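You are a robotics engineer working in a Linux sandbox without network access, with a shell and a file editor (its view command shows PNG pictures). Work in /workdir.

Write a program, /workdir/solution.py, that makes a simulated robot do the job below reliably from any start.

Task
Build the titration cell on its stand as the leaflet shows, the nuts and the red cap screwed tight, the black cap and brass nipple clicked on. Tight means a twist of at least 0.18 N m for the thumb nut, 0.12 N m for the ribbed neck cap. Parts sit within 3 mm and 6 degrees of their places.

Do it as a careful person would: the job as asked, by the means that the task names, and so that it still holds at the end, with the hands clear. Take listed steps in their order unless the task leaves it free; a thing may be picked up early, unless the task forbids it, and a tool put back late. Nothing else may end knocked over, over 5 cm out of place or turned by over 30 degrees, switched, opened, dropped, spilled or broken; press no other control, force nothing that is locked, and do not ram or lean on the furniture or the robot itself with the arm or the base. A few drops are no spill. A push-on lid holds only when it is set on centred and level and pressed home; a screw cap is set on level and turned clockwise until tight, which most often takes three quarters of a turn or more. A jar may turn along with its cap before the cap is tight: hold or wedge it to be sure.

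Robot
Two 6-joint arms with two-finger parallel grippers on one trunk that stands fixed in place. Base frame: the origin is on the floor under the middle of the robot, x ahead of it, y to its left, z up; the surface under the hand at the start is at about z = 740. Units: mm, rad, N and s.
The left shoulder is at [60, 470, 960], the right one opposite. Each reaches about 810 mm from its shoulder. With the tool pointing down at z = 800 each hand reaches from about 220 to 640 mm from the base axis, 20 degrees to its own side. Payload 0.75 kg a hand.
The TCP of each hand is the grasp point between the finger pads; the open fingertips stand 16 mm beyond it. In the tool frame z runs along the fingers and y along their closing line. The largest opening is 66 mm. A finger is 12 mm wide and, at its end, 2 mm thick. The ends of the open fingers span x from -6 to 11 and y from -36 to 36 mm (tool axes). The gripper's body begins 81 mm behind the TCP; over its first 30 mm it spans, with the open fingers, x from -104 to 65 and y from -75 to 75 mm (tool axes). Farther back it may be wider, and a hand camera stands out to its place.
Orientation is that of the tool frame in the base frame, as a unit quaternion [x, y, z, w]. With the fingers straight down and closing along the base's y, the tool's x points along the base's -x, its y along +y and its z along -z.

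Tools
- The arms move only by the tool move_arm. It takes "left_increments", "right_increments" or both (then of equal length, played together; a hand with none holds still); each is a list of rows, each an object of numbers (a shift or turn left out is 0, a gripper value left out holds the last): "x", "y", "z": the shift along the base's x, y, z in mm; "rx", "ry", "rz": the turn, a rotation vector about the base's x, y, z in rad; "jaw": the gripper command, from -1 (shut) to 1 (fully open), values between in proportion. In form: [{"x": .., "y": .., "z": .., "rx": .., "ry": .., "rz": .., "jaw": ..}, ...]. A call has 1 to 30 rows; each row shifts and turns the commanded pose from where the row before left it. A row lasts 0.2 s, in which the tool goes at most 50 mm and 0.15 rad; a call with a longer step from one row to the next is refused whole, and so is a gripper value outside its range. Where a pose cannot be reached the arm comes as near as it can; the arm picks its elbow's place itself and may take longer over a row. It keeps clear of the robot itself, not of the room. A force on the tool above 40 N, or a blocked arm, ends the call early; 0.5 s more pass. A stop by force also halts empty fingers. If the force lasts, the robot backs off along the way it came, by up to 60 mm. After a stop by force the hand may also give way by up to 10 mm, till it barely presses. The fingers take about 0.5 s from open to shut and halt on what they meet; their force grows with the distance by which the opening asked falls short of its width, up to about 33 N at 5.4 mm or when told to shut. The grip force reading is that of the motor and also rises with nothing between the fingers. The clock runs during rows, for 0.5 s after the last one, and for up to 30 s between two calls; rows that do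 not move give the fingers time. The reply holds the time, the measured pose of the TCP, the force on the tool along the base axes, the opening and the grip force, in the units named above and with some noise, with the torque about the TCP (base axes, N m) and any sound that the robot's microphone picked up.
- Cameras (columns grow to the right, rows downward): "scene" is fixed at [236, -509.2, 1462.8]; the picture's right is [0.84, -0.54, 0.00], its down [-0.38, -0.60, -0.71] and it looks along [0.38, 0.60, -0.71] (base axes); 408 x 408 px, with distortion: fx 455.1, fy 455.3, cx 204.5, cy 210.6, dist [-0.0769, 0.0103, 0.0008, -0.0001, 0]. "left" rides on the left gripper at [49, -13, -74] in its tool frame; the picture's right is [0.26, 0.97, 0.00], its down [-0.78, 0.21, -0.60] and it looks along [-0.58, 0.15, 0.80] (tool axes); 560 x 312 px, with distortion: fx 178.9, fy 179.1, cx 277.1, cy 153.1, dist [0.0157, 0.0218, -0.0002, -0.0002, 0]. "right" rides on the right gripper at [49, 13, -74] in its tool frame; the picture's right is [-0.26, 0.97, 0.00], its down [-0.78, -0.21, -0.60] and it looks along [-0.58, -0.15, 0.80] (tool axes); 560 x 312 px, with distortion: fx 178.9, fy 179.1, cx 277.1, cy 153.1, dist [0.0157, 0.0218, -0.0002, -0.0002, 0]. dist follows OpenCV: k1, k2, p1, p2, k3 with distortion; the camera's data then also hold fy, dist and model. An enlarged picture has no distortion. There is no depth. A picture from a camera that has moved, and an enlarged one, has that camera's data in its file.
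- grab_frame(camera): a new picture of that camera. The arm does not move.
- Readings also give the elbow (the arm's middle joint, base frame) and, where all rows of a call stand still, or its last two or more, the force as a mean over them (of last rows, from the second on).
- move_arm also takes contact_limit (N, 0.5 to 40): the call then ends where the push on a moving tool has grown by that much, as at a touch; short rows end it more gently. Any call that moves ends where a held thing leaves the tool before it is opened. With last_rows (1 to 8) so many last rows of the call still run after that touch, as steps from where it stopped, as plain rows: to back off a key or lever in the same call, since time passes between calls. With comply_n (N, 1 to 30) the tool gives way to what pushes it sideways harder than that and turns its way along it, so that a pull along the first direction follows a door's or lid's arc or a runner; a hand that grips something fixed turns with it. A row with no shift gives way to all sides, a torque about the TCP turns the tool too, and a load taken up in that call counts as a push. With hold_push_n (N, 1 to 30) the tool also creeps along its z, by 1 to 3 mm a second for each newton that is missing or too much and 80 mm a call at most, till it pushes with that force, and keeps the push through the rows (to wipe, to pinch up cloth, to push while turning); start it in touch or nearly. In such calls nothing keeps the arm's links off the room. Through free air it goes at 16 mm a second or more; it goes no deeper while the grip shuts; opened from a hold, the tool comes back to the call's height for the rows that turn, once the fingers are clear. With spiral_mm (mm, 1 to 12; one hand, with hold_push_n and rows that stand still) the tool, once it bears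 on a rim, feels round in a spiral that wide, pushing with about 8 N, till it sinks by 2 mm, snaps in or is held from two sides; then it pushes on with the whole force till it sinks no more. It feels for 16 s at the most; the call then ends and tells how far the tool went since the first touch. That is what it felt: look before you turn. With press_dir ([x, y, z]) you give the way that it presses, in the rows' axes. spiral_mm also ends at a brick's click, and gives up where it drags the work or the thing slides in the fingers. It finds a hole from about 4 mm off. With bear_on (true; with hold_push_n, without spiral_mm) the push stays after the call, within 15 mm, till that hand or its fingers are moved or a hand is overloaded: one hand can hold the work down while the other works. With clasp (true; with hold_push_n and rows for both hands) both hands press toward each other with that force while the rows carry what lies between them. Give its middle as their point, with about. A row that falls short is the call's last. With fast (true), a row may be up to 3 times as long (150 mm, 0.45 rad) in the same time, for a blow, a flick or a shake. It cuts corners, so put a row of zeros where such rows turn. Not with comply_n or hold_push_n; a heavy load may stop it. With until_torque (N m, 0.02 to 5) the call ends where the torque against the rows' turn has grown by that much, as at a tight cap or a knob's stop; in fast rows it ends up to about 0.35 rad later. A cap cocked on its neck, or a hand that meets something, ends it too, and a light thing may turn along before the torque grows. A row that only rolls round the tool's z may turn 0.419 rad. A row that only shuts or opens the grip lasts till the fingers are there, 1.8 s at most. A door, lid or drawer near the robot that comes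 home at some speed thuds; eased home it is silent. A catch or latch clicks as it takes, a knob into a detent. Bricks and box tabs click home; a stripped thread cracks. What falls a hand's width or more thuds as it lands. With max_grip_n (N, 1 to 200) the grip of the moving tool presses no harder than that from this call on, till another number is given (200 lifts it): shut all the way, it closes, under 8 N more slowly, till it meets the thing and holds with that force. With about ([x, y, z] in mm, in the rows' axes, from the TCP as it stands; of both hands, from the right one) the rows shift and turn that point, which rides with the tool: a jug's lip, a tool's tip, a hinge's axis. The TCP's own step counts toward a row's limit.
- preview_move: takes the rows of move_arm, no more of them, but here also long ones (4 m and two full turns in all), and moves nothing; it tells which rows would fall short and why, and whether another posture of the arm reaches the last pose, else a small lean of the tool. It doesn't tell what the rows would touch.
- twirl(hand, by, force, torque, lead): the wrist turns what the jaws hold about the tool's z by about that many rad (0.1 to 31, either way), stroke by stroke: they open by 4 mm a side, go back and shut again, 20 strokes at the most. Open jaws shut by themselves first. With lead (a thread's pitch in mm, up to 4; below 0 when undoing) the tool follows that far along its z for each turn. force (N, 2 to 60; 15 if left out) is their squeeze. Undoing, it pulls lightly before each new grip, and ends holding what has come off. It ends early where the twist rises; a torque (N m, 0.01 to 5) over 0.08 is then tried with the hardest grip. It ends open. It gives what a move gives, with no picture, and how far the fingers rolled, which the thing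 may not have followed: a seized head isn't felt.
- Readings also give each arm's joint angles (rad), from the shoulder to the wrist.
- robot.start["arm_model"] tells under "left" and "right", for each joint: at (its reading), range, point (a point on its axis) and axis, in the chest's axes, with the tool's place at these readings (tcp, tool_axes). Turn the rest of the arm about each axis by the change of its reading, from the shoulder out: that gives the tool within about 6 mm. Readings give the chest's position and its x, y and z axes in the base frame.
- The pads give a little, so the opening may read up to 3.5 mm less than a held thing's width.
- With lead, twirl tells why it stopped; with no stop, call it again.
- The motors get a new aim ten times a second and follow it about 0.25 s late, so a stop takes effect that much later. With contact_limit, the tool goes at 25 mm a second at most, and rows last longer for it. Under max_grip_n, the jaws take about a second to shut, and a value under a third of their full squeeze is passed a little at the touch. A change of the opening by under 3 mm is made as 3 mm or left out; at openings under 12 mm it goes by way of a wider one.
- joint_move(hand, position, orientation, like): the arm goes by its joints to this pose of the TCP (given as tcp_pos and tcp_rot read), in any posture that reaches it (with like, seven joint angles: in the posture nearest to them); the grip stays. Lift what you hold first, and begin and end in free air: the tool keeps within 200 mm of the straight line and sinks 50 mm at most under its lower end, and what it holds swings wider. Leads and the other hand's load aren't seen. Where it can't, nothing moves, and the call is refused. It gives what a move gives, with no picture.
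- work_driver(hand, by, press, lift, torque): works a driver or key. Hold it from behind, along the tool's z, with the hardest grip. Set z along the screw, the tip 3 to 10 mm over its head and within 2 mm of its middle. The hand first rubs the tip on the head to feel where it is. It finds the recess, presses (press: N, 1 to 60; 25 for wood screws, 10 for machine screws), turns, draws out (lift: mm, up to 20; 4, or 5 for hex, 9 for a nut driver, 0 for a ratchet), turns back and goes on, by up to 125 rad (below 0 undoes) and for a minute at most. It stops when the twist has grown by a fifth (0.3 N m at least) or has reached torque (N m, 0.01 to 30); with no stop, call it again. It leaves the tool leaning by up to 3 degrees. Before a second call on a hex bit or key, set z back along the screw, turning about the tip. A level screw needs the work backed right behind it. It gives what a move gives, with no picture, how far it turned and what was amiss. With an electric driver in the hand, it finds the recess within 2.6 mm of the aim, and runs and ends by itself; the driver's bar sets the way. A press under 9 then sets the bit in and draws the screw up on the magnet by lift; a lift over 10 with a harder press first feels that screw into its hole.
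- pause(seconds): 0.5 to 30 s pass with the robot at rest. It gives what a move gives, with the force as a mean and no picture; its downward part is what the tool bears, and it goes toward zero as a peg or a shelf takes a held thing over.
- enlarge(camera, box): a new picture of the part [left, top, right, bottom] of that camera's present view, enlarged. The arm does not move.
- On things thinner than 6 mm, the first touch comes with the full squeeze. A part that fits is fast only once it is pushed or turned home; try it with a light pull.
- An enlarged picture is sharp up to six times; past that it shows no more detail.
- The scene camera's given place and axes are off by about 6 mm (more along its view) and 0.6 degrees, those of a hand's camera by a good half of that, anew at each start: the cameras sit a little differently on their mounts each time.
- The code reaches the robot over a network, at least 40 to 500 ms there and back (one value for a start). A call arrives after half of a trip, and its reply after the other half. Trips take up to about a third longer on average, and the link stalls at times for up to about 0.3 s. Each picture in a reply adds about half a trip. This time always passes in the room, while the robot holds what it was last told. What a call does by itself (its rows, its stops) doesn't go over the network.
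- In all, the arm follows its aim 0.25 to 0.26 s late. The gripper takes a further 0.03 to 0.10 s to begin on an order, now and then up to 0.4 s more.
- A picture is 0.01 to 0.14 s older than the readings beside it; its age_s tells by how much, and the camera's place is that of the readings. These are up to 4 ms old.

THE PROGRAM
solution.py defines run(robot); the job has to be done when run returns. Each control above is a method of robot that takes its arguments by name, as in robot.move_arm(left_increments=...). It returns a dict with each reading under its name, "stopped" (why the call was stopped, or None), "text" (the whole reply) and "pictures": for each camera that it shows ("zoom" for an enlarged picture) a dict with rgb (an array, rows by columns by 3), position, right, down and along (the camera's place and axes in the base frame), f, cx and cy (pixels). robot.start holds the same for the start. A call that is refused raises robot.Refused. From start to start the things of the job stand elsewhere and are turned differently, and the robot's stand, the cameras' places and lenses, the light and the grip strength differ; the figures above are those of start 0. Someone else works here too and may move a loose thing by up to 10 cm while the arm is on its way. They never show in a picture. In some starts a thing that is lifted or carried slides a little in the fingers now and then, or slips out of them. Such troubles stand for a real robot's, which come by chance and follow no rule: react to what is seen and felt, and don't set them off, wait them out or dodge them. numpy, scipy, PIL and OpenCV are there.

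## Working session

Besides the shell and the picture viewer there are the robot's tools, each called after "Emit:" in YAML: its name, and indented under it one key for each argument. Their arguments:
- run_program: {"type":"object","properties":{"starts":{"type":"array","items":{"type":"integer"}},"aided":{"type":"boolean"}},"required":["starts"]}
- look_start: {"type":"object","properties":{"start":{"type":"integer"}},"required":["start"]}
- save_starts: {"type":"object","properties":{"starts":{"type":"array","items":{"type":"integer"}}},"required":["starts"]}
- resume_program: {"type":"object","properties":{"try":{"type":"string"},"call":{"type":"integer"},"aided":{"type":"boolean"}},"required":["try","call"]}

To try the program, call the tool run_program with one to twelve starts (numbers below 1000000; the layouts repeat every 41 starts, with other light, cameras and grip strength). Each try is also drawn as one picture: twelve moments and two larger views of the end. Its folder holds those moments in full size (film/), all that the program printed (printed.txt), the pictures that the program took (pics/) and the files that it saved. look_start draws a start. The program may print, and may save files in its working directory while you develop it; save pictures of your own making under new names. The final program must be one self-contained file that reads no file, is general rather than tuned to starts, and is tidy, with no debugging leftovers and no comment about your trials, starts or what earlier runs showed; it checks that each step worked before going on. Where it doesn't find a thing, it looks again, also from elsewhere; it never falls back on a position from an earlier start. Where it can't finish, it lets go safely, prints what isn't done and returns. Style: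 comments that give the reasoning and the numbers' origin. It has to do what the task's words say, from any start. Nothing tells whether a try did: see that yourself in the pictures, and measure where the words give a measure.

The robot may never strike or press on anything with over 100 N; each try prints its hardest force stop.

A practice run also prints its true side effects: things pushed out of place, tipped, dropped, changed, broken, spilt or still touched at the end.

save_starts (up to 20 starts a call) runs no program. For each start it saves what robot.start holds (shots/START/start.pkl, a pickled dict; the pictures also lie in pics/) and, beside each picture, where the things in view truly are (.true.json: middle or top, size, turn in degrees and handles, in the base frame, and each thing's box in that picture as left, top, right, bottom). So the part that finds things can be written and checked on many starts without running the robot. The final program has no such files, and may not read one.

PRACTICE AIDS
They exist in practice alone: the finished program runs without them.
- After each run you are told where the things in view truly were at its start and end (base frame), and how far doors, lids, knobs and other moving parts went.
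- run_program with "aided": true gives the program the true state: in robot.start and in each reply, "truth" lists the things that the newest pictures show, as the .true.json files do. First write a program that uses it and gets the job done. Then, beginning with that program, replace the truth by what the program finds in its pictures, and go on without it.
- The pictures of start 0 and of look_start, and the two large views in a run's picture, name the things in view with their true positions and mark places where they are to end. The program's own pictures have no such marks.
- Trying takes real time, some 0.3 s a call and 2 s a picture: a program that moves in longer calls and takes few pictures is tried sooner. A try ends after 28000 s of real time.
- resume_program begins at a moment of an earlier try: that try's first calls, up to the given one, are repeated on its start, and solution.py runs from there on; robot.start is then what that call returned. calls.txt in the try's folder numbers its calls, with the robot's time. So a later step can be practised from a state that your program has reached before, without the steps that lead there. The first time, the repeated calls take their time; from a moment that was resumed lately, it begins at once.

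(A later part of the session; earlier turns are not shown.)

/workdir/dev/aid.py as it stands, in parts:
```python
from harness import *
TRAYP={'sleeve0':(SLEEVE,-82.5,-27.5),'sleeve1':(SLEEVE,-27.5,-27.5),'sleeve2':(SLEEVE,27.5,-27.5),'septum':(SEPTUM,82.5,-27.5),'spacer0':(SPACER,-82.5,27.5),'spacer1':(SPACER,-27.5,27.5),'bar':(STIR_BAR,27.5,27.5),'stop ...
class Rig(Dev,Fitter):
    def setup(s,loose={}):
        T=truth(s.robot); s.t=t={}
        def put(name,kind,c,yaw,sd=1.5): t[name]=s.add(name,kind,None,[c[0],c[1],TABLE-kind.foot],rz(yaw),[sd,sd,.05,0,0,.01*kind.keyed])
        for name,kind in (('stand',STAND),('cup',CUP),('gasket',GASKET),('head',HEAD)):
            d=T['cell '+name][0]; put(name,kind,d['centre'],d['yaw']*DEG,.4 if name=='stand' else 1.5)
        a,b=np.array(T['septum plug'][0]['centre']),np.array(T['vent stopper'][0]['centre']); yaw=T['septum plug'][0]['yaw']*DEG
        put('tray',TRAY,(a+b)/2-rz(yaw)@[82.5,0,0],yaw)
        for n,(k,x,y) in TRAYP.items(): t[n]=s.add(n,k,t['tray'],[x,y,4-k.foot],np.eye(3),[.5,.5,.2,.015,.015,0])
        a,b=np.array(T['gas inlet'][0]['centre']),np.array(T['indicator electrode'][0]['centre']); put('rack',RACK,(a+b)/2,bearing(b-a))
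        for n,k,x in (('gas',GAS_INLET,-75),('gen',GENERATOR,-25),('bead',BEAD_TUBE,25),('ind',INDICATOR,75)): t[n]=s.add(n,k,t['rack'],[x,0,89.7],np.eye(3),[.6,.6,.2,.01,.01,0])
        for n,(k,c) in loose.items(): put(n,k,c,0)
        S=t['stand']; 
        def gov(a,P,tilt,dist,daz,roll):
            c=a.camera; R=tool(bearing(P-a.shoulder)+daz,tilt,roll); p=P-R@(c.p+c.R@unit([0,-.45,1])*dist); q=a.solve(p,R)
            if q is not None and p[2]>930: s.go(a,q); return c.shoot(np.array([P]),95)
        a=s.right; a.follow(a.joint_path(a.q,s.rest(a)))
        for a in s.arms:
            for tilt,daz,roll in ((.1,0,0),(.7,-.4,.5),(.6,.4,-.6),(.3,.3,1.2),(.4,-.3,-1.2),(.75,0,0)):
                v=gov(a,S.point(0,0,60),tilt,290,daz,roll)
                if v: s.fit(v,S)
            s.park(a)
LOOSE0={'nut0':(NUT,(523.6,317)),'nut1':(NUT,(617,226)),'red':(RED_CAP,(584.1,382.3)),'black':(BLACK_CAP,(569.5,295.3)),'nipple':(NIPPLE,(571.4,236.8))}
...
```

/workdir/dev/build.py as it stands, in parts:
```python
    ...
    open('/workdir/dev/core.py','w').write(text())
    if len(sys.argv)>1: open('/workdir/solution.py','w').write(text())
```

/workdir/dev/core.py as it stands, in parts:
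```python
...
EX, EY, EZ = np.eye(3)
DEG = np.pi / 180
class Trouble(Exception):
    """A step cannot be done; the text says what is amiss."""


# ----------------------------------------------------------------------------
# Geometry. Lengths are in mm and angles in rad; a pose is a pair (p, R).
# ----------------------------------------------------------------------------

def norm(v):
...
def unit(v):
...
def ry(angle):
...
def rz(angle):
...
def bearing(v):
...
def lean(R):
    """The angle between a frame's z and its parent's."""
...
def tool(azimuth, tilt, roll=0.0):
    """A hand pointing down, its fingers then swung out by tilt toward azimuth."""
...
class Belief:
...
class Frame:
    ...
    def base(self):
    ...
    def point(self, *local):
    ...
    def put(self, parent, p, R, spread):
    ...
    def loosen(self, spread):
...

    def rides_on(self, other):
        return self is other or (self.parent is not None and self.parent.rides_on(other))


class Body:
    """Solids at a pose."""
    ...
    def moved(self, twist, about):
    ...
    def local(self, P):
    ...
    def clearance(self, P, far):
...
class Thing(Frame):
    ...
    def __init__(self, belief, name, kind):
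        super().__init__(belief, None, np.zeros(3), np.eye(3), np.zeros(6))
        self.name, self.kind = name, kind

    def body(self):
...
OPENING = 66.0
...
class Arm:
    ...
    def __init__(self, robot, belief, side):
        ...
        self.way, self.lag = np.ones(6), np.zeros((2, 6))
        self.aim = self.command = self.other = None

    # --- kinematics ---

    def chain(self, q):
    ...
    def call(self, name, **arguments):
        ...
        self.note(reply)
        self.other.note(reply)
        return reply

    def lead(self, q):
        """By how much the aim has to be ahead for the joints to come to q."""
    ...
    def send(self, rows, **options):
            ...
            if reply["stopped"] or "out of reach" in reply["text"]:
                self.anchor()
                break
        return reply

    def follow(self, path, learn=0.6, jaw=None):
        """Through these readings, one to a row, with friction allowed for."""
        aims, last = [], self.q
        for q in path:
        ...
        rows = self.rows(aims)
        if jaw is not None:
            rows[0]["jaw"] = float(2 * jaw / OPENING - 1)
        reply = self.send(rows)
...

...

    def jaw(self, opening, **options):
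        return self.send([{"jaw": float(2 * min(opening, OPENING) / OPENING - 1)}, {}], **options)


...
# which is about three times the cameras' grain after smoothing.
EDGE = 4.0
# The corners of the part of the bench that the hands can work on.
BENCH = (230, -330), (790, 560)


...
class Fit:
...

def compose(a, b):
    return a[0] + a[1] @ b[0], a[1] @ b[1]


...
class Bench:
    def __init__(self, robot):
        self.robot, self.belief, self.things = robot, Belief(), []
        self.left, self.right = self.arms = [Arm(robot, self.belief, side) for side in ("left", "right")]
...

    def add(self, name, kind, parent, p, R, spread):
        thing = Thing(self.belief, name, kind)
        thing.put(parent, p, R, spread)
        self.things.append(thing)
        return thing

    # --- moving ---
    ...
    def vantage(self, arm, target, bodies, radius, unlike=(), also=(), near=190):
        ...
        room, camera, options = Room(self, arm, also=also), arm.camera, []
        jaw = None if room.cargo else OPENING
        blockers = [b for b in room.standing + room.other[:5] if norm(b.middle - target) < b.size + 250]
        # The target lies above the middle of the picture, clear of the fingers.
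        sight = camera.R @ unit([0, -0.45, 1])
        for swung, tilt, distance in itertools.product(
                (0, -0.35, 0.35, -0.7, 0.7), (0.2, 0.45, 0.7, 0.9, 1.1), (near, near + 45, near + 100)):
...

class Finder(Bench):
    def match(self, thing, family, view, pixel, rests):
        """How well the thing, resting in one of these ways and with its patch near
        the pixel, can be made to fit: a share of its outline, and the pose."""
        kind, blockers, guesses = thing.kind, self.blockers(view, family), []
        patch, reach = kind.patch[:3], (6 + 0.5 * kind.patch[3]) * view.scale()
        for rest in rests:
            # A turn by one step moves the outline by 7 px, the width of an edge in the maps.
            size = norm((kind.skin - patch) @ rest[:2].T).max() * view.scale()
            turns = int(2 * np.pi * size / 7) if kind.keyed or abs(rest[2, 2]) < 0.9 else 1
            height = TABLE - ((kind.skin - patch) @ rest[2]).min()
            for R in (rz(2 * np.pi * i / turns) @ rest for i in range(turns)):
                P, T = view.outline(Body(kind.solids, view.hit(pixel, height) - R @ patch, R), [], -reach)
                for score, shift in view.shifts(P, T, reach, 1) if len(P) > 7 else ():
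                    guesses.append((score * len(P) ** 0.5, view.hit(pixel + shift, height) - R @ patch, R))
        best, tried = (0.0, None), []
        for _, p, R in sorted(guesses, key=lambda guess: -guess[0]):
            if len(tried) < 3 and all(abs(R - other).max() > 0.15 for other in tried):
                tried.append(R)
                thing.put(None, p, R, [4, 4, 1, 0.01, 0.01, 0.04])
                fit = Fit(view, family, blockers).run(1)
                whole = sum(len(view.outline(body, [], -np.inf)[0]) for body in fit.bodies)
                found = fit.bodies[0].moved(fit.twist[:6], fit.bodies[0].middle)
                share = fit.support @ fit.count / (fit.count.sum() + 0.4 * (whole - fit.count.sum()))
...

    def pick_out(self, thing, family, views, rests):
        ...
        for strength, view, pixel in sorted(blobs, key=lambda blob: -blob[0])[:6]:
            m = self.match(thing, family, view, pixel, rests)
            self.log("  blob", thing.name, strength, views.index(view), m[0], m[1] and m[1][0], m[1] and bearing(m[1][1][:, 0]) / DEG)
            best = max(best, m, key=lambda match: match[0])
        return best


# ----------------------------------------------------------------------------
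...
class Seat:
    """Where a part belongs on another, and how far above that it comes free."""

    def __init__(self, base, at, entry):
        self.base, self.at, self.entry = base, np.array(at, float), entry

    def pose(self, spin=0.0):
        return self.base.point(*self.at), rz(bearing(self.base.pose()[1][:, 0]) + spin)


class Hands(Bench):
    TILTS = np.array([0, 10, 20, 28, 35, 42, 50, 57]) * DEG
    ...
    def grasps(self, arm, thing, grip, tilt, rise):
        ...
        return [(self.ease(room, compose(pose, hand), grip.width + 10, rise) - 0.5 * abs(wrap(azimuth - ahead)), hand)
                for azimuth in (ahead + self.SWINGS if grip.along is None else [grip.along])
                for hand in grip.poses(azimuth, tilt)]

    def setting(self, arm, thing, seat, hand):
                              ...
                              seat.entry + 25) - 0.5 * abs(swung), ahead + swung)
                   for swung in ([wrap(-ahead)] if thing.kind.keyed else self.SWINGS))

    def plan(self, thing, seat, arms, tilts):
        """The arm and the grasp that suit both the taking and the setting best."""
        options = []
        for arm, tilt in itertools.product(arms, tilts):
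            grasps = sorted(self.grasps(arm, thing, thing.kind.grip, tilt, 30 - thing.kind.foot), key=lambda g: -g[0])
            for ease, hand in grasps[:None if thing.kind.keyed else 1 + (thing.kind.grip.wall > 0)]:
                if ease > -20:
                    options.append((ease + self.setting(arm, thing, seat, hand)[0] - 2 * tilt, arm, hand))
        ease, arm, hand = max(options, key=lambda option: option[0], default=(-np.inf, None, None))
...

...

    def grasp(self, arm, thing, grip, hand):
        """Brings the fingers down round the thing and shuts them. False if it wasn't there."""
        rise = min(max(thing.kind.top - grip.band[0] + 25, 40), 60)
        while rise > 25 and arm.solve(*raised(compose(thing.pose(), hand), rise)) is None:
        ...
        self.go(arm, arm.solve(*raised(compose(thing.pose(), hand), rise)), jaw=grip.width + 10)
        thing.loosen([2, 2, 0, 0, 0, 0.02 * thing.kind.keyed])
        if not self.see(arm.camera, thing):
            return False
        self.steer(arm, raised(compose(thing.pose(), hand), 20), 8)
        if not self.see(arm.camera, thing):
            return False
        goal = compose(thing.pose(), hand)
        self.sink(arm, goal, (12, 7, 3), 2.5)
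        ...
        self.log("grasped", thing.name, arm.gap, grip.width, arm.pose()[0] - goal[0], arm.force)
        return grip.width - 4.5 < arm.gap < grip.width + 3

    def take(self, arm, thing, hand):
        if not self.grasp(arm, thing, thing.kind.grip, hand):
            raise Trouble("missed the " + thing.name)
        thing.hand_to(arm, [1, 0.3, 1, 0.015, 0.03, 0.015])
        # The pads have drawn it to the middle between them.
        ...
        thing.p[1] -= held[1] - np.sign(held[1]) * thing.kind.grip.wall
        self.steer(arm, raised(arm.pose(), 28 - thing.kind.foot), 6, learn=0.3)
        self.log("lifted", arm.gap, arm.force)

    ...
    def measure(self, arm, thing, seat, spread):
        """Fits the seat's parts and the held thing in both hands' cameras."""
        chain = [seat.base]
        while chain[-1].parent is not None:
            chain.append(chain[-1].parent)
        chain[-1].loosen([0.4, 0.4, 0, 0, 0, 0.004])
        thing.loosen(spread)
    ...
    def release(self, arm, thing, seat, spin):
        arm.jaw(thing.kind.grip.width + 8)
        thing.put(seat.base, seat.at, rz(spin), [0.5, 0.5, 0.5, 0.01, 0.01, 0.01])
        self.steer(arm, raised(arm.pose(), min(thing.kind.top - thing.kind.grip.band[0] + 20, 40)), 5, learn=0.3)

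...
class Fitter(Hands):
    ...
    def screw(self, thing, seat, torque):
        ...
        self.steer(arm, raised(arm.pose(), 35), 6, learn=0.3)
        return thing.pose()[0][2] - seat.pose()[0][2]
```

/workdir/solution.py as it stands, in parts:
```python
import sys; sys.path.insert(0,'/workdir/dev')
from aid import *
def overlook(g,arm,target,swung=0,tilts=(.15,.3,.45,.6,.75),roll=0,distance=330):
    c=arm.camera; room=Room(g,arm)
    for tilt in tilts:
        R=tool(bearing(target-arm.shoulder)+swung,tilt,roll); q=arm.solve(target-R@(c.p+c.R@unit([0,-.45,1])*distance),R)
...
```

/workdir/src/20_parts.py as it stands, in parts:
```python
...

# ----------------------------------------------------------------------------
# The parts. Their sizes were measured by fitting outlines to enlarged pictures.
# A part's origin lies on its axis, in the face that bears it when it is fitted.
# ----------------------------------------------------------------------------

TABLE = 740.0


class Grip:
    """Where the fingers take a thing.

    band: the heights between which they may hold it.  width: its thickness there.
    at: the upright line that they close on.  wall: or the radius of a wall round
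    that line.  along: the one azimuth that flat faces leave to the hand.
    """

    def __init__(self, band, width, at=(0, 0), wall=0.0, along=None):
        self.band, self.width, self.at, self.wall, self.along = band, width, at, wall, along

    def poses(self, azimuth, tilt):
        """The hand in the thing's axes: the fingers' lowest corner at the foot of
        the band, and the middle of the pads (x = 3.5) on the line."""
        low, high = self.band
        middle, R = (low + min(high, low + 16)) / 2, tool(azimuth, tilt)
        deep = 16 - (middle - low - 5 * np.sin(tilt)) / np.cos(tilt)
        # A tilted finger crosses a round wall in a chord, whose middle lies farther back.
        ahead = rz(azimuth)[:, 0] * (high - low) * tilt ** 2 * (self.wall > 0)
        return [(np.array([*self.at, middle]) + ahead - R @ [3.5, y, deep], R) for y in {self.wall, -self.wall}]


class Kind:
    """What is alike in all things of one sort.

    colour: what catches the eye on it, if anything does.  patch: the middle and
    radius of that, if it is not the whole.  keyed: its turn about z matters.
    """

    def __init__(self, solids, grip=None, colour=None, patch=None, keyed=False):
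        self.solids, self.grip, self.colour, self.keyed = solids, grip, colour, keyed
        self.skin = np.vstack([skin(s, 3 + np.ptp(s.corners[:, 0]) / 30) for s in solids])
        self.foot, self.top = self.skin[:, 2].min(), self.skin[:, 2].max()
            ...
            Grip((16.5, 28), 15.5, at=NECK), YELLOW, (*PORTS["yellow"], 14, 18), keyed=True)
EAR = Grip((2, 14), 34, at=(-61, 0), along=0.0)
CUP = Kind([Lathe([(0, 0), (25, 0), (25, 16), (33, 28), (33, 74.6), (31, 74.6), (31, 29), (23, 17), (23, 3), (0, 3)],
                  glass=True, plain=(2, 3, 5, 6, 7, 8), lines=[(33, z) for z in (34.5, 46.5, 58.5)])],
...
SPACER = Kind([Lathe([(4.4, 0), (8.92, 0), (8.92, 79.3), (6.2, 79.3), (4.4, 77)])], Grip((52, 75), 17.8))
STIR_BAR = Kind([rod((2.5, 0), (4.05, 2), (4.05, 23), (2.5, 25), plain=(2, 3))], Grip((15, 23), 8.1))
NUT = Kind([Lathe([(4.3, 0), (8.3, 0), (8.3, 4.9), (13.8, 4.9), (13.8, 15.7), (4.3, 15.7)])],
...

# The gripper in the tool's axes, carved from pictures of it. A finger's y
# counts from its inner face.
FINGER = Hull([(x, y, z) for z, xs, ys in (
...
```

```bash
cd /workdir; python3 - <<'E'
def sub(p,*pairs):
    s=open(p).read()
    for a,b in pairs:
        assert s.count(a)==1,(p,a,s.count(a)); s=s.replace(a,b)
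    open(p,'w').write(s)
open('dev/sub.py','w').write('''def sub(p,*pairs):
    p='/workdir/'+p; s=open(p).read()
    for a,b in pairs:
        assert s.count(a)==1,(p,a,s.count(a)); s=s.replace(a,b)
    open(p,'w').write(s)
''')
sub('src/10_geometry.py',('''is amiss."""

''','''is amiss."""


class Lost(Trouble):
    """A thing is not where it was thought to be."""

'''))
sub('src/20_parts.py',('plain=(2, 3))], Grip((15, 23), 8.1))','plain=(2, 3))], Grip((8, 22), 8.1))'),
 ('EAR = Grip((2, 14), 34, at=(-61, 0), along=0.0)\n',''),
 ('''    that line.  along: the one azimuth that flat faces leave to the hand.
''','''    that line.
'''),('wall=0.0, along=None):','wall=0.0):'),('self.wall, self.along = band, width, at, wall, along','self.wall = band, width, at, wall'),
 ('''
# The gripper in''','''
# The tray's pockets, 55 mm apart and 6 deep, and the rack's holes, 50 mm apart.
POCKETS = {"first sleeve": (SLEEVE, -82.5, -27.5), "second sleeve": (SLEEVE, -27.5, -27.5),
           "third sleeve": (SLEEVE, 27.5, -27.5), "septum": (SEPTUM, 82.5, -27.5),
           "first spacer": (SPACER, -82.5, 27.5), "second spacer": (SPACER, -27.5, 27.5),
           "stir bar": (STIR_BAR, 27.5, 27.5), "stopper": (STOPPER, 82.5, 27.5)}
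HOLES = {"gas inlet": (GAS_INLET, -75), "generator": (GENERATOR, -25),
         "bead tube": (BEAD_TUBE, 25), "indicator": (INDICATOR, 75)}
# In the order of the search: what has been found is not taken for something smaller.
LOOSE = {"head": HEAD, "gasket": GASKET, "red cap": RED_CAP, "first nut": NUT, "second nut": NUT,
         "black cap": BLACK_CAP, "nipple": NIPPLE, "cup": CUP}

# The gripper in'''))
sub('src/30_belief.py',('''    def rides_on(self''','''    def chain(self):
        """Itself, what it rests on, and so on down to the bench."""
        return [self] + (self.parent.chain() if self.parent else [])

    def rides_on(self'''),('''        self.name, self.kind = name, kind
''','''        self.name, self.kind, self.home = name, kind, None
'''))
sub('src/40_arm.py',('''        self.aim = self.command = self.other = None
''','''        self.aim = self.command = self.other = None
        self.held, self.snapped = 0.0, False      # the opening with which it holds a thing
'''),('''        self.other.note(reply)
        return reply
''','''        self.other.note(reply)
        self.snapped |= "snap" in reply["text"]
        return reply
'''),('''                self.anchor()
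                break
        return reply
''','''                self.anchor()
                break
        if self.gap < 0.6 * self.held:
            self.held = 0.0
            raise Lost("it slipped out of the %s hand" % self.side)
        return reply
'''),('''        if jaw is not None:
            rows[0]''','''        if jaw is not None and not self.held:
            rows[0]'''),('''    def jaw(self, opening, **options):
''','''    def jaw(self, opening, **options):
        self.held = 0.0
'''))
sub('src/60_bench.py',('''    def add(self, name, kind, parent, p, R, spread):
        thing = Thing(self.belief, name, kind)
        thing.put(parent, p, R, spread)
        self.things.append(thing)
        return thing
''','''    def add(self, name, kind, parent=None, at=(480, 50, TABLE)):
        """A thing in its place on another, or else about the middle of the bench."""
        thing = self.named[name] = Thing(self.belief, name, kind)
        thing.put(parent, at, np.eye(3), SLOT_SPREAD)
        thing.home = parent and (parent, at)
        return thing

    def family(self, thing):
        return [t for t in self.named.values() if t.rides_on(thing)]
'''),('self.robot, self.belief, self.things = robot, Belief(), []','''self.robot, self.belief = robot, Belief()
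        self.named, self.things = {}, []      # all things, and those whose place is known'''),
('''def compose(a, b):''','''# The play of a part in a pocket or a hole.
SLOT_SPREAD = [0.6, 0.6, 0.2, 0.015, 0.015, 0]


def compose(a, b):'''),('jaw = None if room.cargo else OPENING','jaw = None if arm.held else OPENING'))
s=open('src/70_find.py').read()
s=s.replace('''            m = self.match(thing, family, view, pixel, rests)
''','''            m = self.match(thing, family, view, pixel, rests)
''').replace('''key=lambda match: match[0])
''','''key=lambda match: match[0])
            if best[0] > self.SURE:
                break
''').replace('''class Finder(Bench):
''','''class Finder(Bench):
    # A thing in full view shows edges along 0.5 (glass) to 0.75 of its outline;
    # laid on some other thing, the outline gets 0.4 at most.
    SURE, LIKELY, MAYBE = 0.6, 0.45, 0.3
    # Points whose views, about 200 by 350 mm each, cover the bench with overlap.
    GRID = [np.array([x, y, TABLE + 10]) for i, y in enumerate((400, 220, 40, -70, -220))
            for x in (380, 520, 660)[::(-1) ** i]]

    def overlook(self, target, margin=105, arm=None, swung=0.0, tilt=0.15, roll=0.0, distance=330):
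        """Views from high above, as steep as the arm's reach allows: one, or none."""
        arm = arm or (self.left if target[1] > 0 else self.right)
        camera = arm.camera
        self.park(arm.other)
        room = Room(self, arm)
        for tilt in np.arange(tilt, 1.0, 0.15):
            R = tool(bearing(target - arm.shoulder) + swung, tilt, roll)
            q = arm.solve(target - R @ (camera.p + camera.R @ SIGHT * distance), R)
            if q is not None and strain(q) < 4 and room.left(q, OPENING) >= 22:
                self.go(arm, q, OPENING)
                return [camera.shoot(target[None], margin)]
        return []

''')
s+='''
    def find(self, thing, views=(), rests=(np.eye(3),)):
        """Looks in the given views, then round its last place and on over the whole
        bench, and then all over again from other sides."""
        family, last = self.family(thing), np.r_[thing.pose()[0][:2], TABLE + 10]
        self.things = [t for t in self.things if t not in family]
        points = [last] + sorted(self.GRID, key=lambda point: norm(point - last))
        fresh = (self.overlook(point, 115, swung=swung, tilt=tilt)
                 for swung, tilt in ((0, 0.15), (0.6, 0.45), (-0.6, 0.45)) for point in points)
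        for views in itertools.chain([views], fresh):
            share, pose = self.pick_out(thing, family, views, rests)
            if self.MAYBE < share < self.SURE:
                middle = pose[0] + pose[1] @ thing.kind.skin.mean(0)
                views = self.overlook(middle, thing.kind.radius + 40, tilt=0.3, distance=300)
                share, pose = self.pick_out(thing, family, views, rests)
            self.log("find", thing.name, share, pose and pose[0])
            if share > self.LIKELY:
                thing.put(None, *pose, [2.5, 2.5, 0.05, 0, 0, 0.02 * (thing.kind.keyed or lean(pose[1]) > 1)])
                self.things += family
                return
        raise Trouble("the %s is nowhere to be seen" % thing.name)

    def calibrate(self, stand):
        """Finds each arm's errors by looking at the stand from unlike postures."""
        stand.loosen([25, 25, 0, 0, 0, 0.06])
        for arm in self.arms:
            seen = 0
            # The first views are fitted far from the truth; they are taken again at the end.
            for tilt, swung, roll in ((0.1, 0, 0), (0.7, -0.4, 0.5), (0.6, 0.4, -0.6), (0.3, 0.3, 1.2),
                                      (0.4, -0.3, -1.2), (0.75, 0, 0), (0.1, 0, 0)):
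                for view in self.overlook(stand.point(0, 0, 60), 95, arm, swung, tilt, roll, 290):
                    seen += self.fit(view, stand)
            if seen < 4:
                raise Trouble("the %s hand's camera does not make out the stand" % arm.side)

    def find_leaflet(self):
        """It leans by 30 degrees at the far end of the hands' reach, and only has to
        be kept clear of. Its panels look alike, so the fit is begun at several places."""
        leaflet, fits = self.add("leaflet", LEAFLET), []
        for view in self.overlook(np.array([760, 130, 850.0]), 280, tilt=0.9, distance=480):
            for y in range(-40, 260, 35):
                leaflet.put(None, [720, y, TABLE + 4], ry(30 * DEG), [15, 12, 1, 0, 0.005, 0.04])
                fit = Fit(view, [leaflet], self.blockers(view)).run(2)
                fits.append((fit.support[0], fit.bodies[0].moved(fit.twist, fit.bodies[0].middle)))
        support, body = max(fits, key=lambda fit: fit[0], default=(0, None))
        self.log("leaflet", support, body and body.p)
        if support > self.LIKELY:
            leaflet.put(None, body.p, body.R, np.zeros(6))
            self.things.append(leaflet)

    def survey(self):
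        stand = self.add("stand", STAND)
        self.find(stand)
        # Its two long sides are alike but for the label, which faces the worker.
        if stand.R[0, 1] < 0:
            stand.R = stand.R @ rz(np.pi)
        self.calibrate(stand)
        self.find_leaflet()
        tray, rack = self.add("tray", TRAY), self.add("rack", RACK)
        for name, (kind, x, y) in POCKETS.items():
            self.add(name, kind, tray, (x, y, 4 - kind.foot))
        for name, (kind, x) in HOLES.items():
            self.add(name, kind, rack, (x, 0, RACK.top))
        views = [view for point in self.GRID for view in self.overlook(point)]
        for thing in [tray, rack] + [self.add(name, kind) for name, kind in LOOSE.items()]:
            self.find(thing, views)
'''
open('src/70_find.py','w').write(s)
sub('src/60_bench.py',('''        # The target lies above the middle of the picture, clear of the fingers.
        sight = camera.R @ unit([0, -0.45, 1])
''','''        sight = camera.R @ SIGHT
'''))
sub('src/50_vision.py',('''EDGE = 4.0
''','''EDGE = 4.0
# A hand's camera aims along this line above its picture's middle, clear of the fingers.
SIGHT = unit([0, -0.45, 1])
'''))
sub('src/30_belief.py',('def chain(self):','def supports(self):'),('self.parent.chain() if','self.parent.supports() if'))

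sub('src/80_skills.py',
('''    """Where a part belongs on another, and how far above that it comes free."""

    def __init__(self, base, at, entry):
        self.base, self.at, self.entry = base, np.array(at, float), entry

    def pose(self, spin=0.0):
        return self.base.point(*self.at), rz(bearing(self.base.pose()[1][:, 0]) + spin)


class Hands(Bench):''','''    """Where a part belongs, on another or (with no base) on the bench, and how far
    above that it comes free. keyed: it may not be turned about the vertical."""

    def __init__(self, base, at, entry, R=np.eye(3), keyed=False):
        self.base, self.at, self.entry, self.R, self.keyed = base, np.array(at, float), entry, R, keyed

    def pose(self, spin=0.0):
        p, R = self.base.pose() if self.base else (np.zeros(3), np.eye(3))
        return p + R @ self.at, rz(bearing(R[:, 0]) + spin) @ self.R


class Hands(Finder):'''),
('''for azimuth in (ahead + self.SWINGS if grip.along is None else [grip.along])
                for hand''','''for azimuth in ahead + self.SWINGS for hand'''),
('if thing.kind.keyed else self.SWINGS))','if seat.keyed else self.SWINGS))'),
('''    def plan(self, thing, seat, arms, tilts):''','''    def plan(self, thing, seat):'''),
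('''        options = []
        for arm, tilt in itertools.product(arms, tilts):
''','''        # A wide thing, held off its middle, turns in a tilted grip more readily.
        options, slant = [], 8 if thing.kind.radius > 30 else 2
        for arm, tilt in itertools.product(self.arms, self.TILTS):
'''),('[0] - 2 * tilt, arm, hand))','[0] - slant * tilt, arm, hand))'),
('''        return grip.width - 4.5 < arm.gap < grip.width + 3

    def take(self, arm, thing, hand):
        if not self.grasp(arm, thing, thing.kind.grip, hand):
            raise Trouble("missed the " + thing.name)
''','''        if not max(grip.width - 4.5, 0.5) < arm.gap < grip.width + 3:
            arm.jaw(grip.width + 10)
            raise Lost("the fingers missed it")
        arm.held = arm.gap

    def take(self, arm, thing, hand, lift):
        self.grasp(arm, thing, thing.kind.grip, hand)
'''),
('''shuts them. False if it wasn't there."""
''','''shuts them."""
        self.park(arm.other)
'''),
('''        thing.loosen([2, 2, 0, 0, 0, 0.02 * thing.kind.keyed])
        if not self.see(arm.camera, thing):
            return False
        self.steer(arm, raised(compose(thing.pose(), hand), 20), 8)
        if not self.see(arm.camera, thing):
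            return False
''','''        # A light tray or rack slides a little whenever a part is taken from it.
        root = thing.supports()[-1]
        root.loosen([2, 2, 0, 0, 0, 0.02 * root.kind.keyed])
        self.expect(arm.camera, thing)
        self.steer(arm, raised(compose(thing.pose(), hand), 20), 8)
        self.expect(arm.camera, thing)
'''),
('''    def grasp(self''','''    def expect(self, camera, thing):
        if not self.see(camera, thing):
            raise Lost("it is not where it was")

    def grasp(self'''),
('raised(arm.pose(), 28 - thing.kind.foot), 6','raised(arm.pose(), lift), 6'),
('''        chain = [seat.base]
        while chain[-1].parent is not None:
            chain.append(chain[-1].parent)
''','''        chain = seat.base.supports()
'''),
('''        thing.put(seat.base, seat.at, rz(spin), [0.5, 0.5, 0.5, 0.01, 0.01, 0.01])
''','''        thing.put(seat.base, seat.at, rz(spin) @ seat.R, [0.5, 0.5, 0.5, 0.01, 0.01, 0.01])
'''))
open('src/80_skills.py','a').write('''
    def seated(self, thing, seat, cameras, within=1.5):
        """Measures a thing that was let go in its seat. True if it sits level and no
        more than so many mm too high; it is then known to bear on the seat."""
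        thing.loosen([1, 1, 2, 0.04, 0.04, 0])
        if not sum(self.see(camera, thing, *seat.base.supports()[:2]) for camera in cameras):
            raise Lost("it is not in its place")
        off = thing.p - seat.at
        self.log("SEATED", thing.name, off, lean(thing.R) / DEG)
        if norm(off[:2]) > 2.5 or off[2] > within or lean(thing.R) > 5 * DEG:
            return False
        thing.put(seat.base, thing.p * [1, 1, 0] + (seat.at[2] + (within > 1.5) * off[2]) * EZ,
                  rz(bearing(thing.R[:, 0])), [0.3, 0.3, 0.15, 0.001, 0.001, 0.005 * thing.kind.keyed])
        return True

    def lift_for(self, thing, seat):
        """Clear of the seat if it is in it, else of a pocket or hole and of low things."""
        return max(28 - thing.kind.foot, (seat.entry + 12) * (thing.parent is seat.base))

    def set_in(self, thing, seat, press=5.0):
        """Brings the thing to its seat and lets go. Returns the arm, and how high it stayed."""
        arm, hand = self.plan(thing, seat)
        self.take(arm, thing, hand, self.lift_for(thing, seat))
        spin = self.line_up(arm, thing, seat)
        self.save(thing.name + " over")
        arm.snapped = False
        above = self.insert(arm, thing, seat, spin, press)
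        self.release(arm, thing, seat, spin)
        return arm, above

    def set_down(self, arm, thing, seat):
        """Stands or lays the held thing on the bench."""
        spin = self.setting(arm, thing, seat, inverse((thing.p, thing.R)))[1]
        self.go(arm, arm.solve(*self.hand_for(thing, seat, spin, 25)))
        thing.loosen([2.5, 0.1, 3.5, 0.005, 0.03, 0.005])
        self.see(arm.camera, thing)
        self.lower(arm, thing, seat, spin, np.zeros(3), 3.0)
        self.release(arm, thing, seat, spin)
        thing.put(None, thing.p, thing.R, [2, 2, 0.05, 0, 0, 0.03 * thing.kind.keyed])

    def free_place(self, thing, near, avoid=()):
        """The place on the bench nearest to a point that has 45 mm of room all round."""
        bodies = [t.body() for t in self.things if t is not thing] + list(avoid)
        size = max(thing.kind.radius, (thing.kind.top - thing.kind.foot) / 2)
        points = [np.array([x, y, TABLE + 5]) for x in range(300, 600, 20) for y in range(-280, 480, 20)]
        return max(points, key=lambda p: min(b.clearance(p[None], size + 45) for b in bodies) - 0.05 * norm(p - near))[:2]
''')
sub('src/82_fasten.py',('''        return thing.pose()[0][2] - seat.pose()[0][2]
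''','''        thing.supports()[-1].loosen([2, 2, 0, 0, 0, 0.03])
        return tight and self.seated(thing, seat, [arm.camera])

    def click(self, thing, seat, grip):
        """Presses a part home with shut fingertips on its top; pads that only hold
        it by its sides slide before it snaps. True if the snap was heard."""
        _, arm, hand = max(((ease - 8 * tilt, arm, hand) for arm in self.arms for tilt in self.TILTS[:4]
                            for ease, hand in self.grasps(arm, thing, grip, tilt, 35)), key=lambda way: way[0])
        self.park(arm.other)
        self.go(arm, arm.solve(*raised(compose(thing.pose(), hand), 30)), jaw=16)
        thing.loosen([0.5, 0.5, 0, 0, 0, 0])
        self.expect(arm.camera, thing)
        goal = compose(thing.pose(), hand)
        self.sink(arm, goal, (16, 10, 6, 2.5), 1.2)
        arm.snapped = False
        arm.jaw(0)
        self.steer(arm, goal, learn=0)
        # The task gives 6 to 30 N for a push fit; the robot stops at 40.
        for force in range(2, 50, 4):
            stopped = arm.bear(arm.solve(*goal), force)["stopped"]
            self.log("   bear", force, arm.pose()[0] - goal[0], arm.force, arm.gap)
            if arm.snapped or stopped or arm.force[2] > 33:
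                break
        arm.relax()
        arm.jaw(16)
        self.steer(arm, raised(arm.pose(), 30), 6)
        return self.seated(thing, seat, [arm.camera]) and arm.snapped
'''))
open('src/90_job.py','w').write('''

# ----------------------------------------------------------------------------
# The job.
# ----------------------------------------------------------------------------

class Job(Fitter):
    # --- the stand's place ---

    def workplace(self, stand):
        """Screwing needs an upright hand, which cannot reach the middle of the bench.
        Returns the nearest place for the stand where it can, and what lies in the way."""
        home, R = stand.pose()
        screws = [R @ (*at, 190) for at in (*POSTS, NECK)]
        foot = STAND.skin[STAND.skin[:, 2] < 12][::2] @ R.T
        others = [(t, t.body()) for t in self.things if t.parent is None and t is not stand]

        def effort(p, tilt):
            ways = [arm.solve(p, tool(bearing(p - arm.shoulder), tilt)) for arm in self.arms]
            return [np.inf if q is None else strain(q) for q in ways]

        places = []
        for x, y in itertools.product(range(360, 540, 10), range(0, 170, 10)):
            p = np.array([x, y, TABLE])
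            cost = sum(min(effort(p + at, 0)) for at in screws) + max(effort(p + 200 * EZ, 0.6))
            places.append((cost + 0.02 * norm(p - home), p))
        best = np.inf, None, None
        for cost, p in sorted(places, key=lambda place: place[0]):
            if cost < best[0]:
                swept = np.vstack([foot + at for at in np.linspace(home, p, 2 + int(norm(p - home) / 20))[1:]])
                near = [t for t, body in others if body.clearance(swept, 20) < 20]
                cost += sum(4 if t.name in LOOSE else np.inf for t in near)
                best = min(best, (cost, p, near), key=lambda place: place[0])
        self.log("workplace", best[0], home, best[1], [t.name for t in best[2] or ()])
        if best[1] is None:
            raise Trouble("there is no place for the stand within reach")
        return best[1:]

    def move_aside(self, thing, avoid):
        seat = Seat(None, [*self.free_place(thing, thing.p, avoid), TABLE - thing.kind.foot], 4)
        arm, hand = self.plan(thing, seat)
        self.take(arm, thing, hand, 28 - thing.kind.foot)
        self.set_down(arm, thing, seat)
        return self.see(arm.camera, thing)

    def drag(self, stand, place):
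        """Slides the stand by the wall of its ring, which is low enough not to tip it."""
        _, arm, hand = max(((ease - 2 * tilt, arm, hand) for arm in self.arms for tilt in self.TILTS
                            for ease, hand in self.grasps(arm, stand, STAND.grip, tilt, 50)), key=lambda way: way[0])
        self.grasp(arm, stand, STAND.grip, hand)
        (p, R), ahead = compose((place, stand.R), hand), np.zeros(3)
        # The soft arm trails by some 15 mm under the 14 N of the stand's friction.
        for _ in range(2):
            ahead -= (self.steer(arm, (p + ahead, R), 8, learn=0) + ahead) * [0.8, 0.8, 0]
        arm.relax()
        arm.jaw(STAND.grip.width + 10)
        stand.put(None, np.r_[(arm.pose()[0] - stand.R @ hand[0])[:2], TABLE], stand.R, [5, 5, 0.05, 0, 0, 0.1])
        self.steer(arm, raised(arm.pose(), 50), 8)
        self.confirm(stand)
        self.log("dragged", stand.p - place, bearing(stand.R[:, 0]) / DEG)
        return norm(stand.p - place) < 10

    def pull_near(self, stand):
        place, in_the_way = self.workplace(stand)
        track = [Body(STAND.solids, p, stand.R) for p in np.linspace(stand.p, place, 4)]
        for thing in in_the_way:
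            self.persist(thing, None, lambda: self.move_aside(thing, track))
        if norm(stand.p - place) > 10:
            self.persist(stand, None, lambda: self.drag(stand, place))

    # --- when something is amiss ---

    def confirm(self, thing):
        """Looks at a thing on the bench from above, and seeks it if it has gone."""
        views = self.overlook(thing.point(0, 0, thing.kind.top / 2), thing.kind.radius + 15, tilt=0.45, distance=300)
        if not sum(self.fit(view, *[t for t in self.family(thing) if t in self.things]) for view in views):
            self.find(thing)

    def recover(self, thing, seat):
        """Finds a thing again that has slipped from the fingers or has been moved."""
        if thing.parent in self.arms:
            arm = thing.parent
            thing.put(None, *thing.pose(), np.zeros(6))
            self.things.remove(thing)
            self.save("lost")
        elif thing.parent:
            self.confirm(thing.supports()[-1])
            return
        self.find(thing)

    def persist(self, thing, seat, step):
        """Does a step until it tells that it has worked."""
        for _ in range(5):
            try:
                if step():
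                    return
                self.log("AGAIN", thing.name)
            except Lost as lost:
                self.log("LOST", thing.name, lost)
                self.recover(thing, seat)
        raise Trouble("the %s would not stay in its place" % thing.name)

    # --- the kinds of step ---

    def place(self, thing, seat):
        arm, _ = self.set_in(thing, seat)
        return self.seated(thing, seat, [arm.other.camera, arm.camera])

    def screw_on(self, thing, seat, torque):
        arm, above = self.set_in(thing, seat)
        thing.p[2] += above
        return self.seated(thing, seat, [arm.other.camera, arm.camera], seat.entry - 2.5) and self.screw(thing, seat, torque)

    def click_on(self, thing, seat, grip):
        arm, above = self.set_in(thing, seat, 3.0)
        thing.p[2] += max(above, 0)
        if not self.seated(thing, seat, [arm.other.camera, arm.camera], 1.5 if arm.snapped else 4):
            return False
        return arm.snapped or any(self.click(thing, seat, grip) for _ in range(3))

    def lay_in(self, bar, seat):
        """The stir bar stands in the tray but is to lie in the cup, whose bottom the
        fingers cannot reach. It is taken with a hand tilted far over, so that it lies
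        nearly level in an upright one, and is let go as deep in the cup as can be."""
        _, arm, hand = max(((min(ease, 1) + 10 * tilt, arm, hand) for arm in self.arms for tilt in self.TILTS[3:]
                            for ease, hand in self.grasps(arm, bar, bar.kind.grip, tilt, 30)), key=lambda way: way[0])
        self.take(arm, bar, hand, 28)
        bar.R = bar.R @ rz(bearing(bar.R[1]) - np.pi / 2)      # its y along the fingers' closing line
        along = bearing(seat.base.pose()[1].T @ self.named["stand"].R[:, 0])
        ways = sorted(itertools.product(range(24, 70, 4), np.arange(0, 60, 8) * DEG), key=lambda way: way[0] + 25 * way[1])
        for (height, slope), end, side in itertools.product(ways, (0, np.pi), (1, -1)):
            R = rz(along + end) @ ry(side * (np.pi / 2 - slope))
            over = Seat(seat.base, seat.at + height * EZ - R[:, 2] * bar.kind.top / 2, 80 - height, R, keyed=True)
            if self.setting(arm, bar, over, inverse((bar.p, bar.R)))[0] > -1.5:
                break
        else:
            raise Trouble("no hand can reach into the cup")
        self.log("bar", lean(-hand[1]) / DEG, height, slope / DEG, end, side)
        spin = self.line_up(arm, bar, over)
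        self.sink(arm, self.hand_for(bar, over, spin, 0), (over.entry, 20, 10, 4, 0), 1.0)
        self.log("bar at", seat.base.body().local(bar.point(0, 0, 12.5)), arm.force)
        arm.jaw(bar.kind.grip.width + 4)
        self.things.remove(bar)
        bar.put(seat.base, seat.at, np.eye(3), np.zeros(6))
        self.steer(arm, raised(arm.pose(), over.entry + 10), 6)
        self.overlook(seat.base.point(0, 0, 20), 30, self.left, distance=230)
        return True

    def steps(self):
        """The leaflet's steps 2 to 11: what to do with which part, its seat, and more.
        The entries are the lengths by which two parts overlap."""
        t = self.named
        stand, cup, head = t["stand"], t["cup"], t["head"]
        ordinals = ("first", "second", "third")
        for ordinal, at in zip(ordinals, POSTS):
            yield self.place, ordinal + " spacer", Seat(stand, (*at, 40), 107)
        yield self.place, "cup", Seat(stand, (0, 0, 40), 12)
        # The bar goes in before the gasket narrows the cup's mouth.
        yield self.lay_in, "stir bar", Seat(cup, (0, 0, 7), 68)
        yield self.place, "gasket", Seat(cup, (0, 0, 75), 5.6)
        yield self.place, "head", Seat(stand, (0, 0, 119.6), 27.4, keyed=True)
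        # Half as much again as the task asks, for the torque reading's errors.
        for ordinal, at in zip(ordinals, POSTS):
            yield self.screw_on, ordinal + " nut", Seat(stand, (*at, 133.6), 13.4), 0.3
        yield self.place, "septum", Seat(head, (*NECK, 28), 9.6)
        yield self.screw_on, "red cap", Seat(head, (*NECK, 17), 16), 0.22
        # The far ports come first, so that the hand need not reach over tall parts.
        ports = {"generator": "blue", "indicator": "yellow", "gas inlet": "green"}
        for ordinal, colour in zip(ordinals, ports.values()):
            yield self.place, ordinal + " sleeve", Seat(head, (*PORTS[colour], 14), 12.5)
        for ordinal, name in zip(ordinals, ports):
            yield self.place, name, Seat(t[ordinal + " sleeve"], (0, 0, 8.5), -t[name].kind.foot)
        yield self.click_on, "nipple", Seat(t["gas inlet"], (0, 0, 19.7), 8), Grip((12.7, 25), 5.8)
        yield self.click_on, "black cap", Seat(t["indicator"], (0, 0, 23.8), 8), Grip((17, 21), 6)
        yield self.place, "bead tube", Seat(t["generator"], (0, 0, 27), 11)
        yield self.place, "stopper", Seat(t["bead tube"], (0, 0, 47.3), 10)

    def work(self):
        if not self.done:
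            self.survey()
            self.done.append("survey")
            self.save("survey")
        if "stand" not in self.done:
            self.pull_near(self.named["stand"])
            self.done.append("stand")
            self.save("stand")
        for do, name, seat, *more in self.steps():
            if name not in self.done:
                self.persist(self.named[name], seat, lambda: do(self.named[name], seat, *more))
                self.done.append(name)
                self.save(name)
        for arm in self.arms:
            self.park(arm)
''')
open('dev/go.py','w').write('''from harness import *
import traceback,glob,re
class Rig(Dev,Job):
    stop=None
    def save(s,name):
        Dev.save(s,name.replace(' ','_'))
        if name==s.stop: raise KeyboardInterrupt
def resume(robot,run,name):
    d=glob.glob('/workdir/runs/%s'%run)[0]; n=int(re.findall(r'SAVED %s call (\\d+)'%name,open(d+'/log.txt').read())[-1])
    g=restore(d+'/state_%s.pkl'%name,robot,n)
    kinds={'stand':STAND,'tray':TRAY,'rack':RACK,'leaflet':LEAFLET,**LOOSE,**{k:v[0] for k,v in {**POCKETS,**HOLES}.items()}}
    for k,t in g.named.items(): t.kind=kinds[k]
    return g
def go(robot,stop=None,state=None):
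    if state: g=resume(robot,*state)
    else: g=Rig(Log(robot)); g.done=[]
    g.stop=stop
    try: g.work(); print('ALL DONE')
    except KeyboardInterrupt: print('stopped after',stop)
    except Exception as e:
        g.log('FAILED',traceback.format_exc()); g.save('failed'); print('FAILED after',g.done[-1:],repr(e))
    g.log('cpu',time.process_time())
    return g
''')
open('solution.py','w').write('''import sys; sys.path.insert(0,'/workdir/dev')
from go import *
def run(robot):
    go(robot)
''')
E
python3 dev/build.py; python3 -c "
import sys; sys.path.insert(0,'dev'); import go"; python3 -m pyflakes dev/core.py 2>&1 | head
```

```text
python3.13: No module named pyflakes
```

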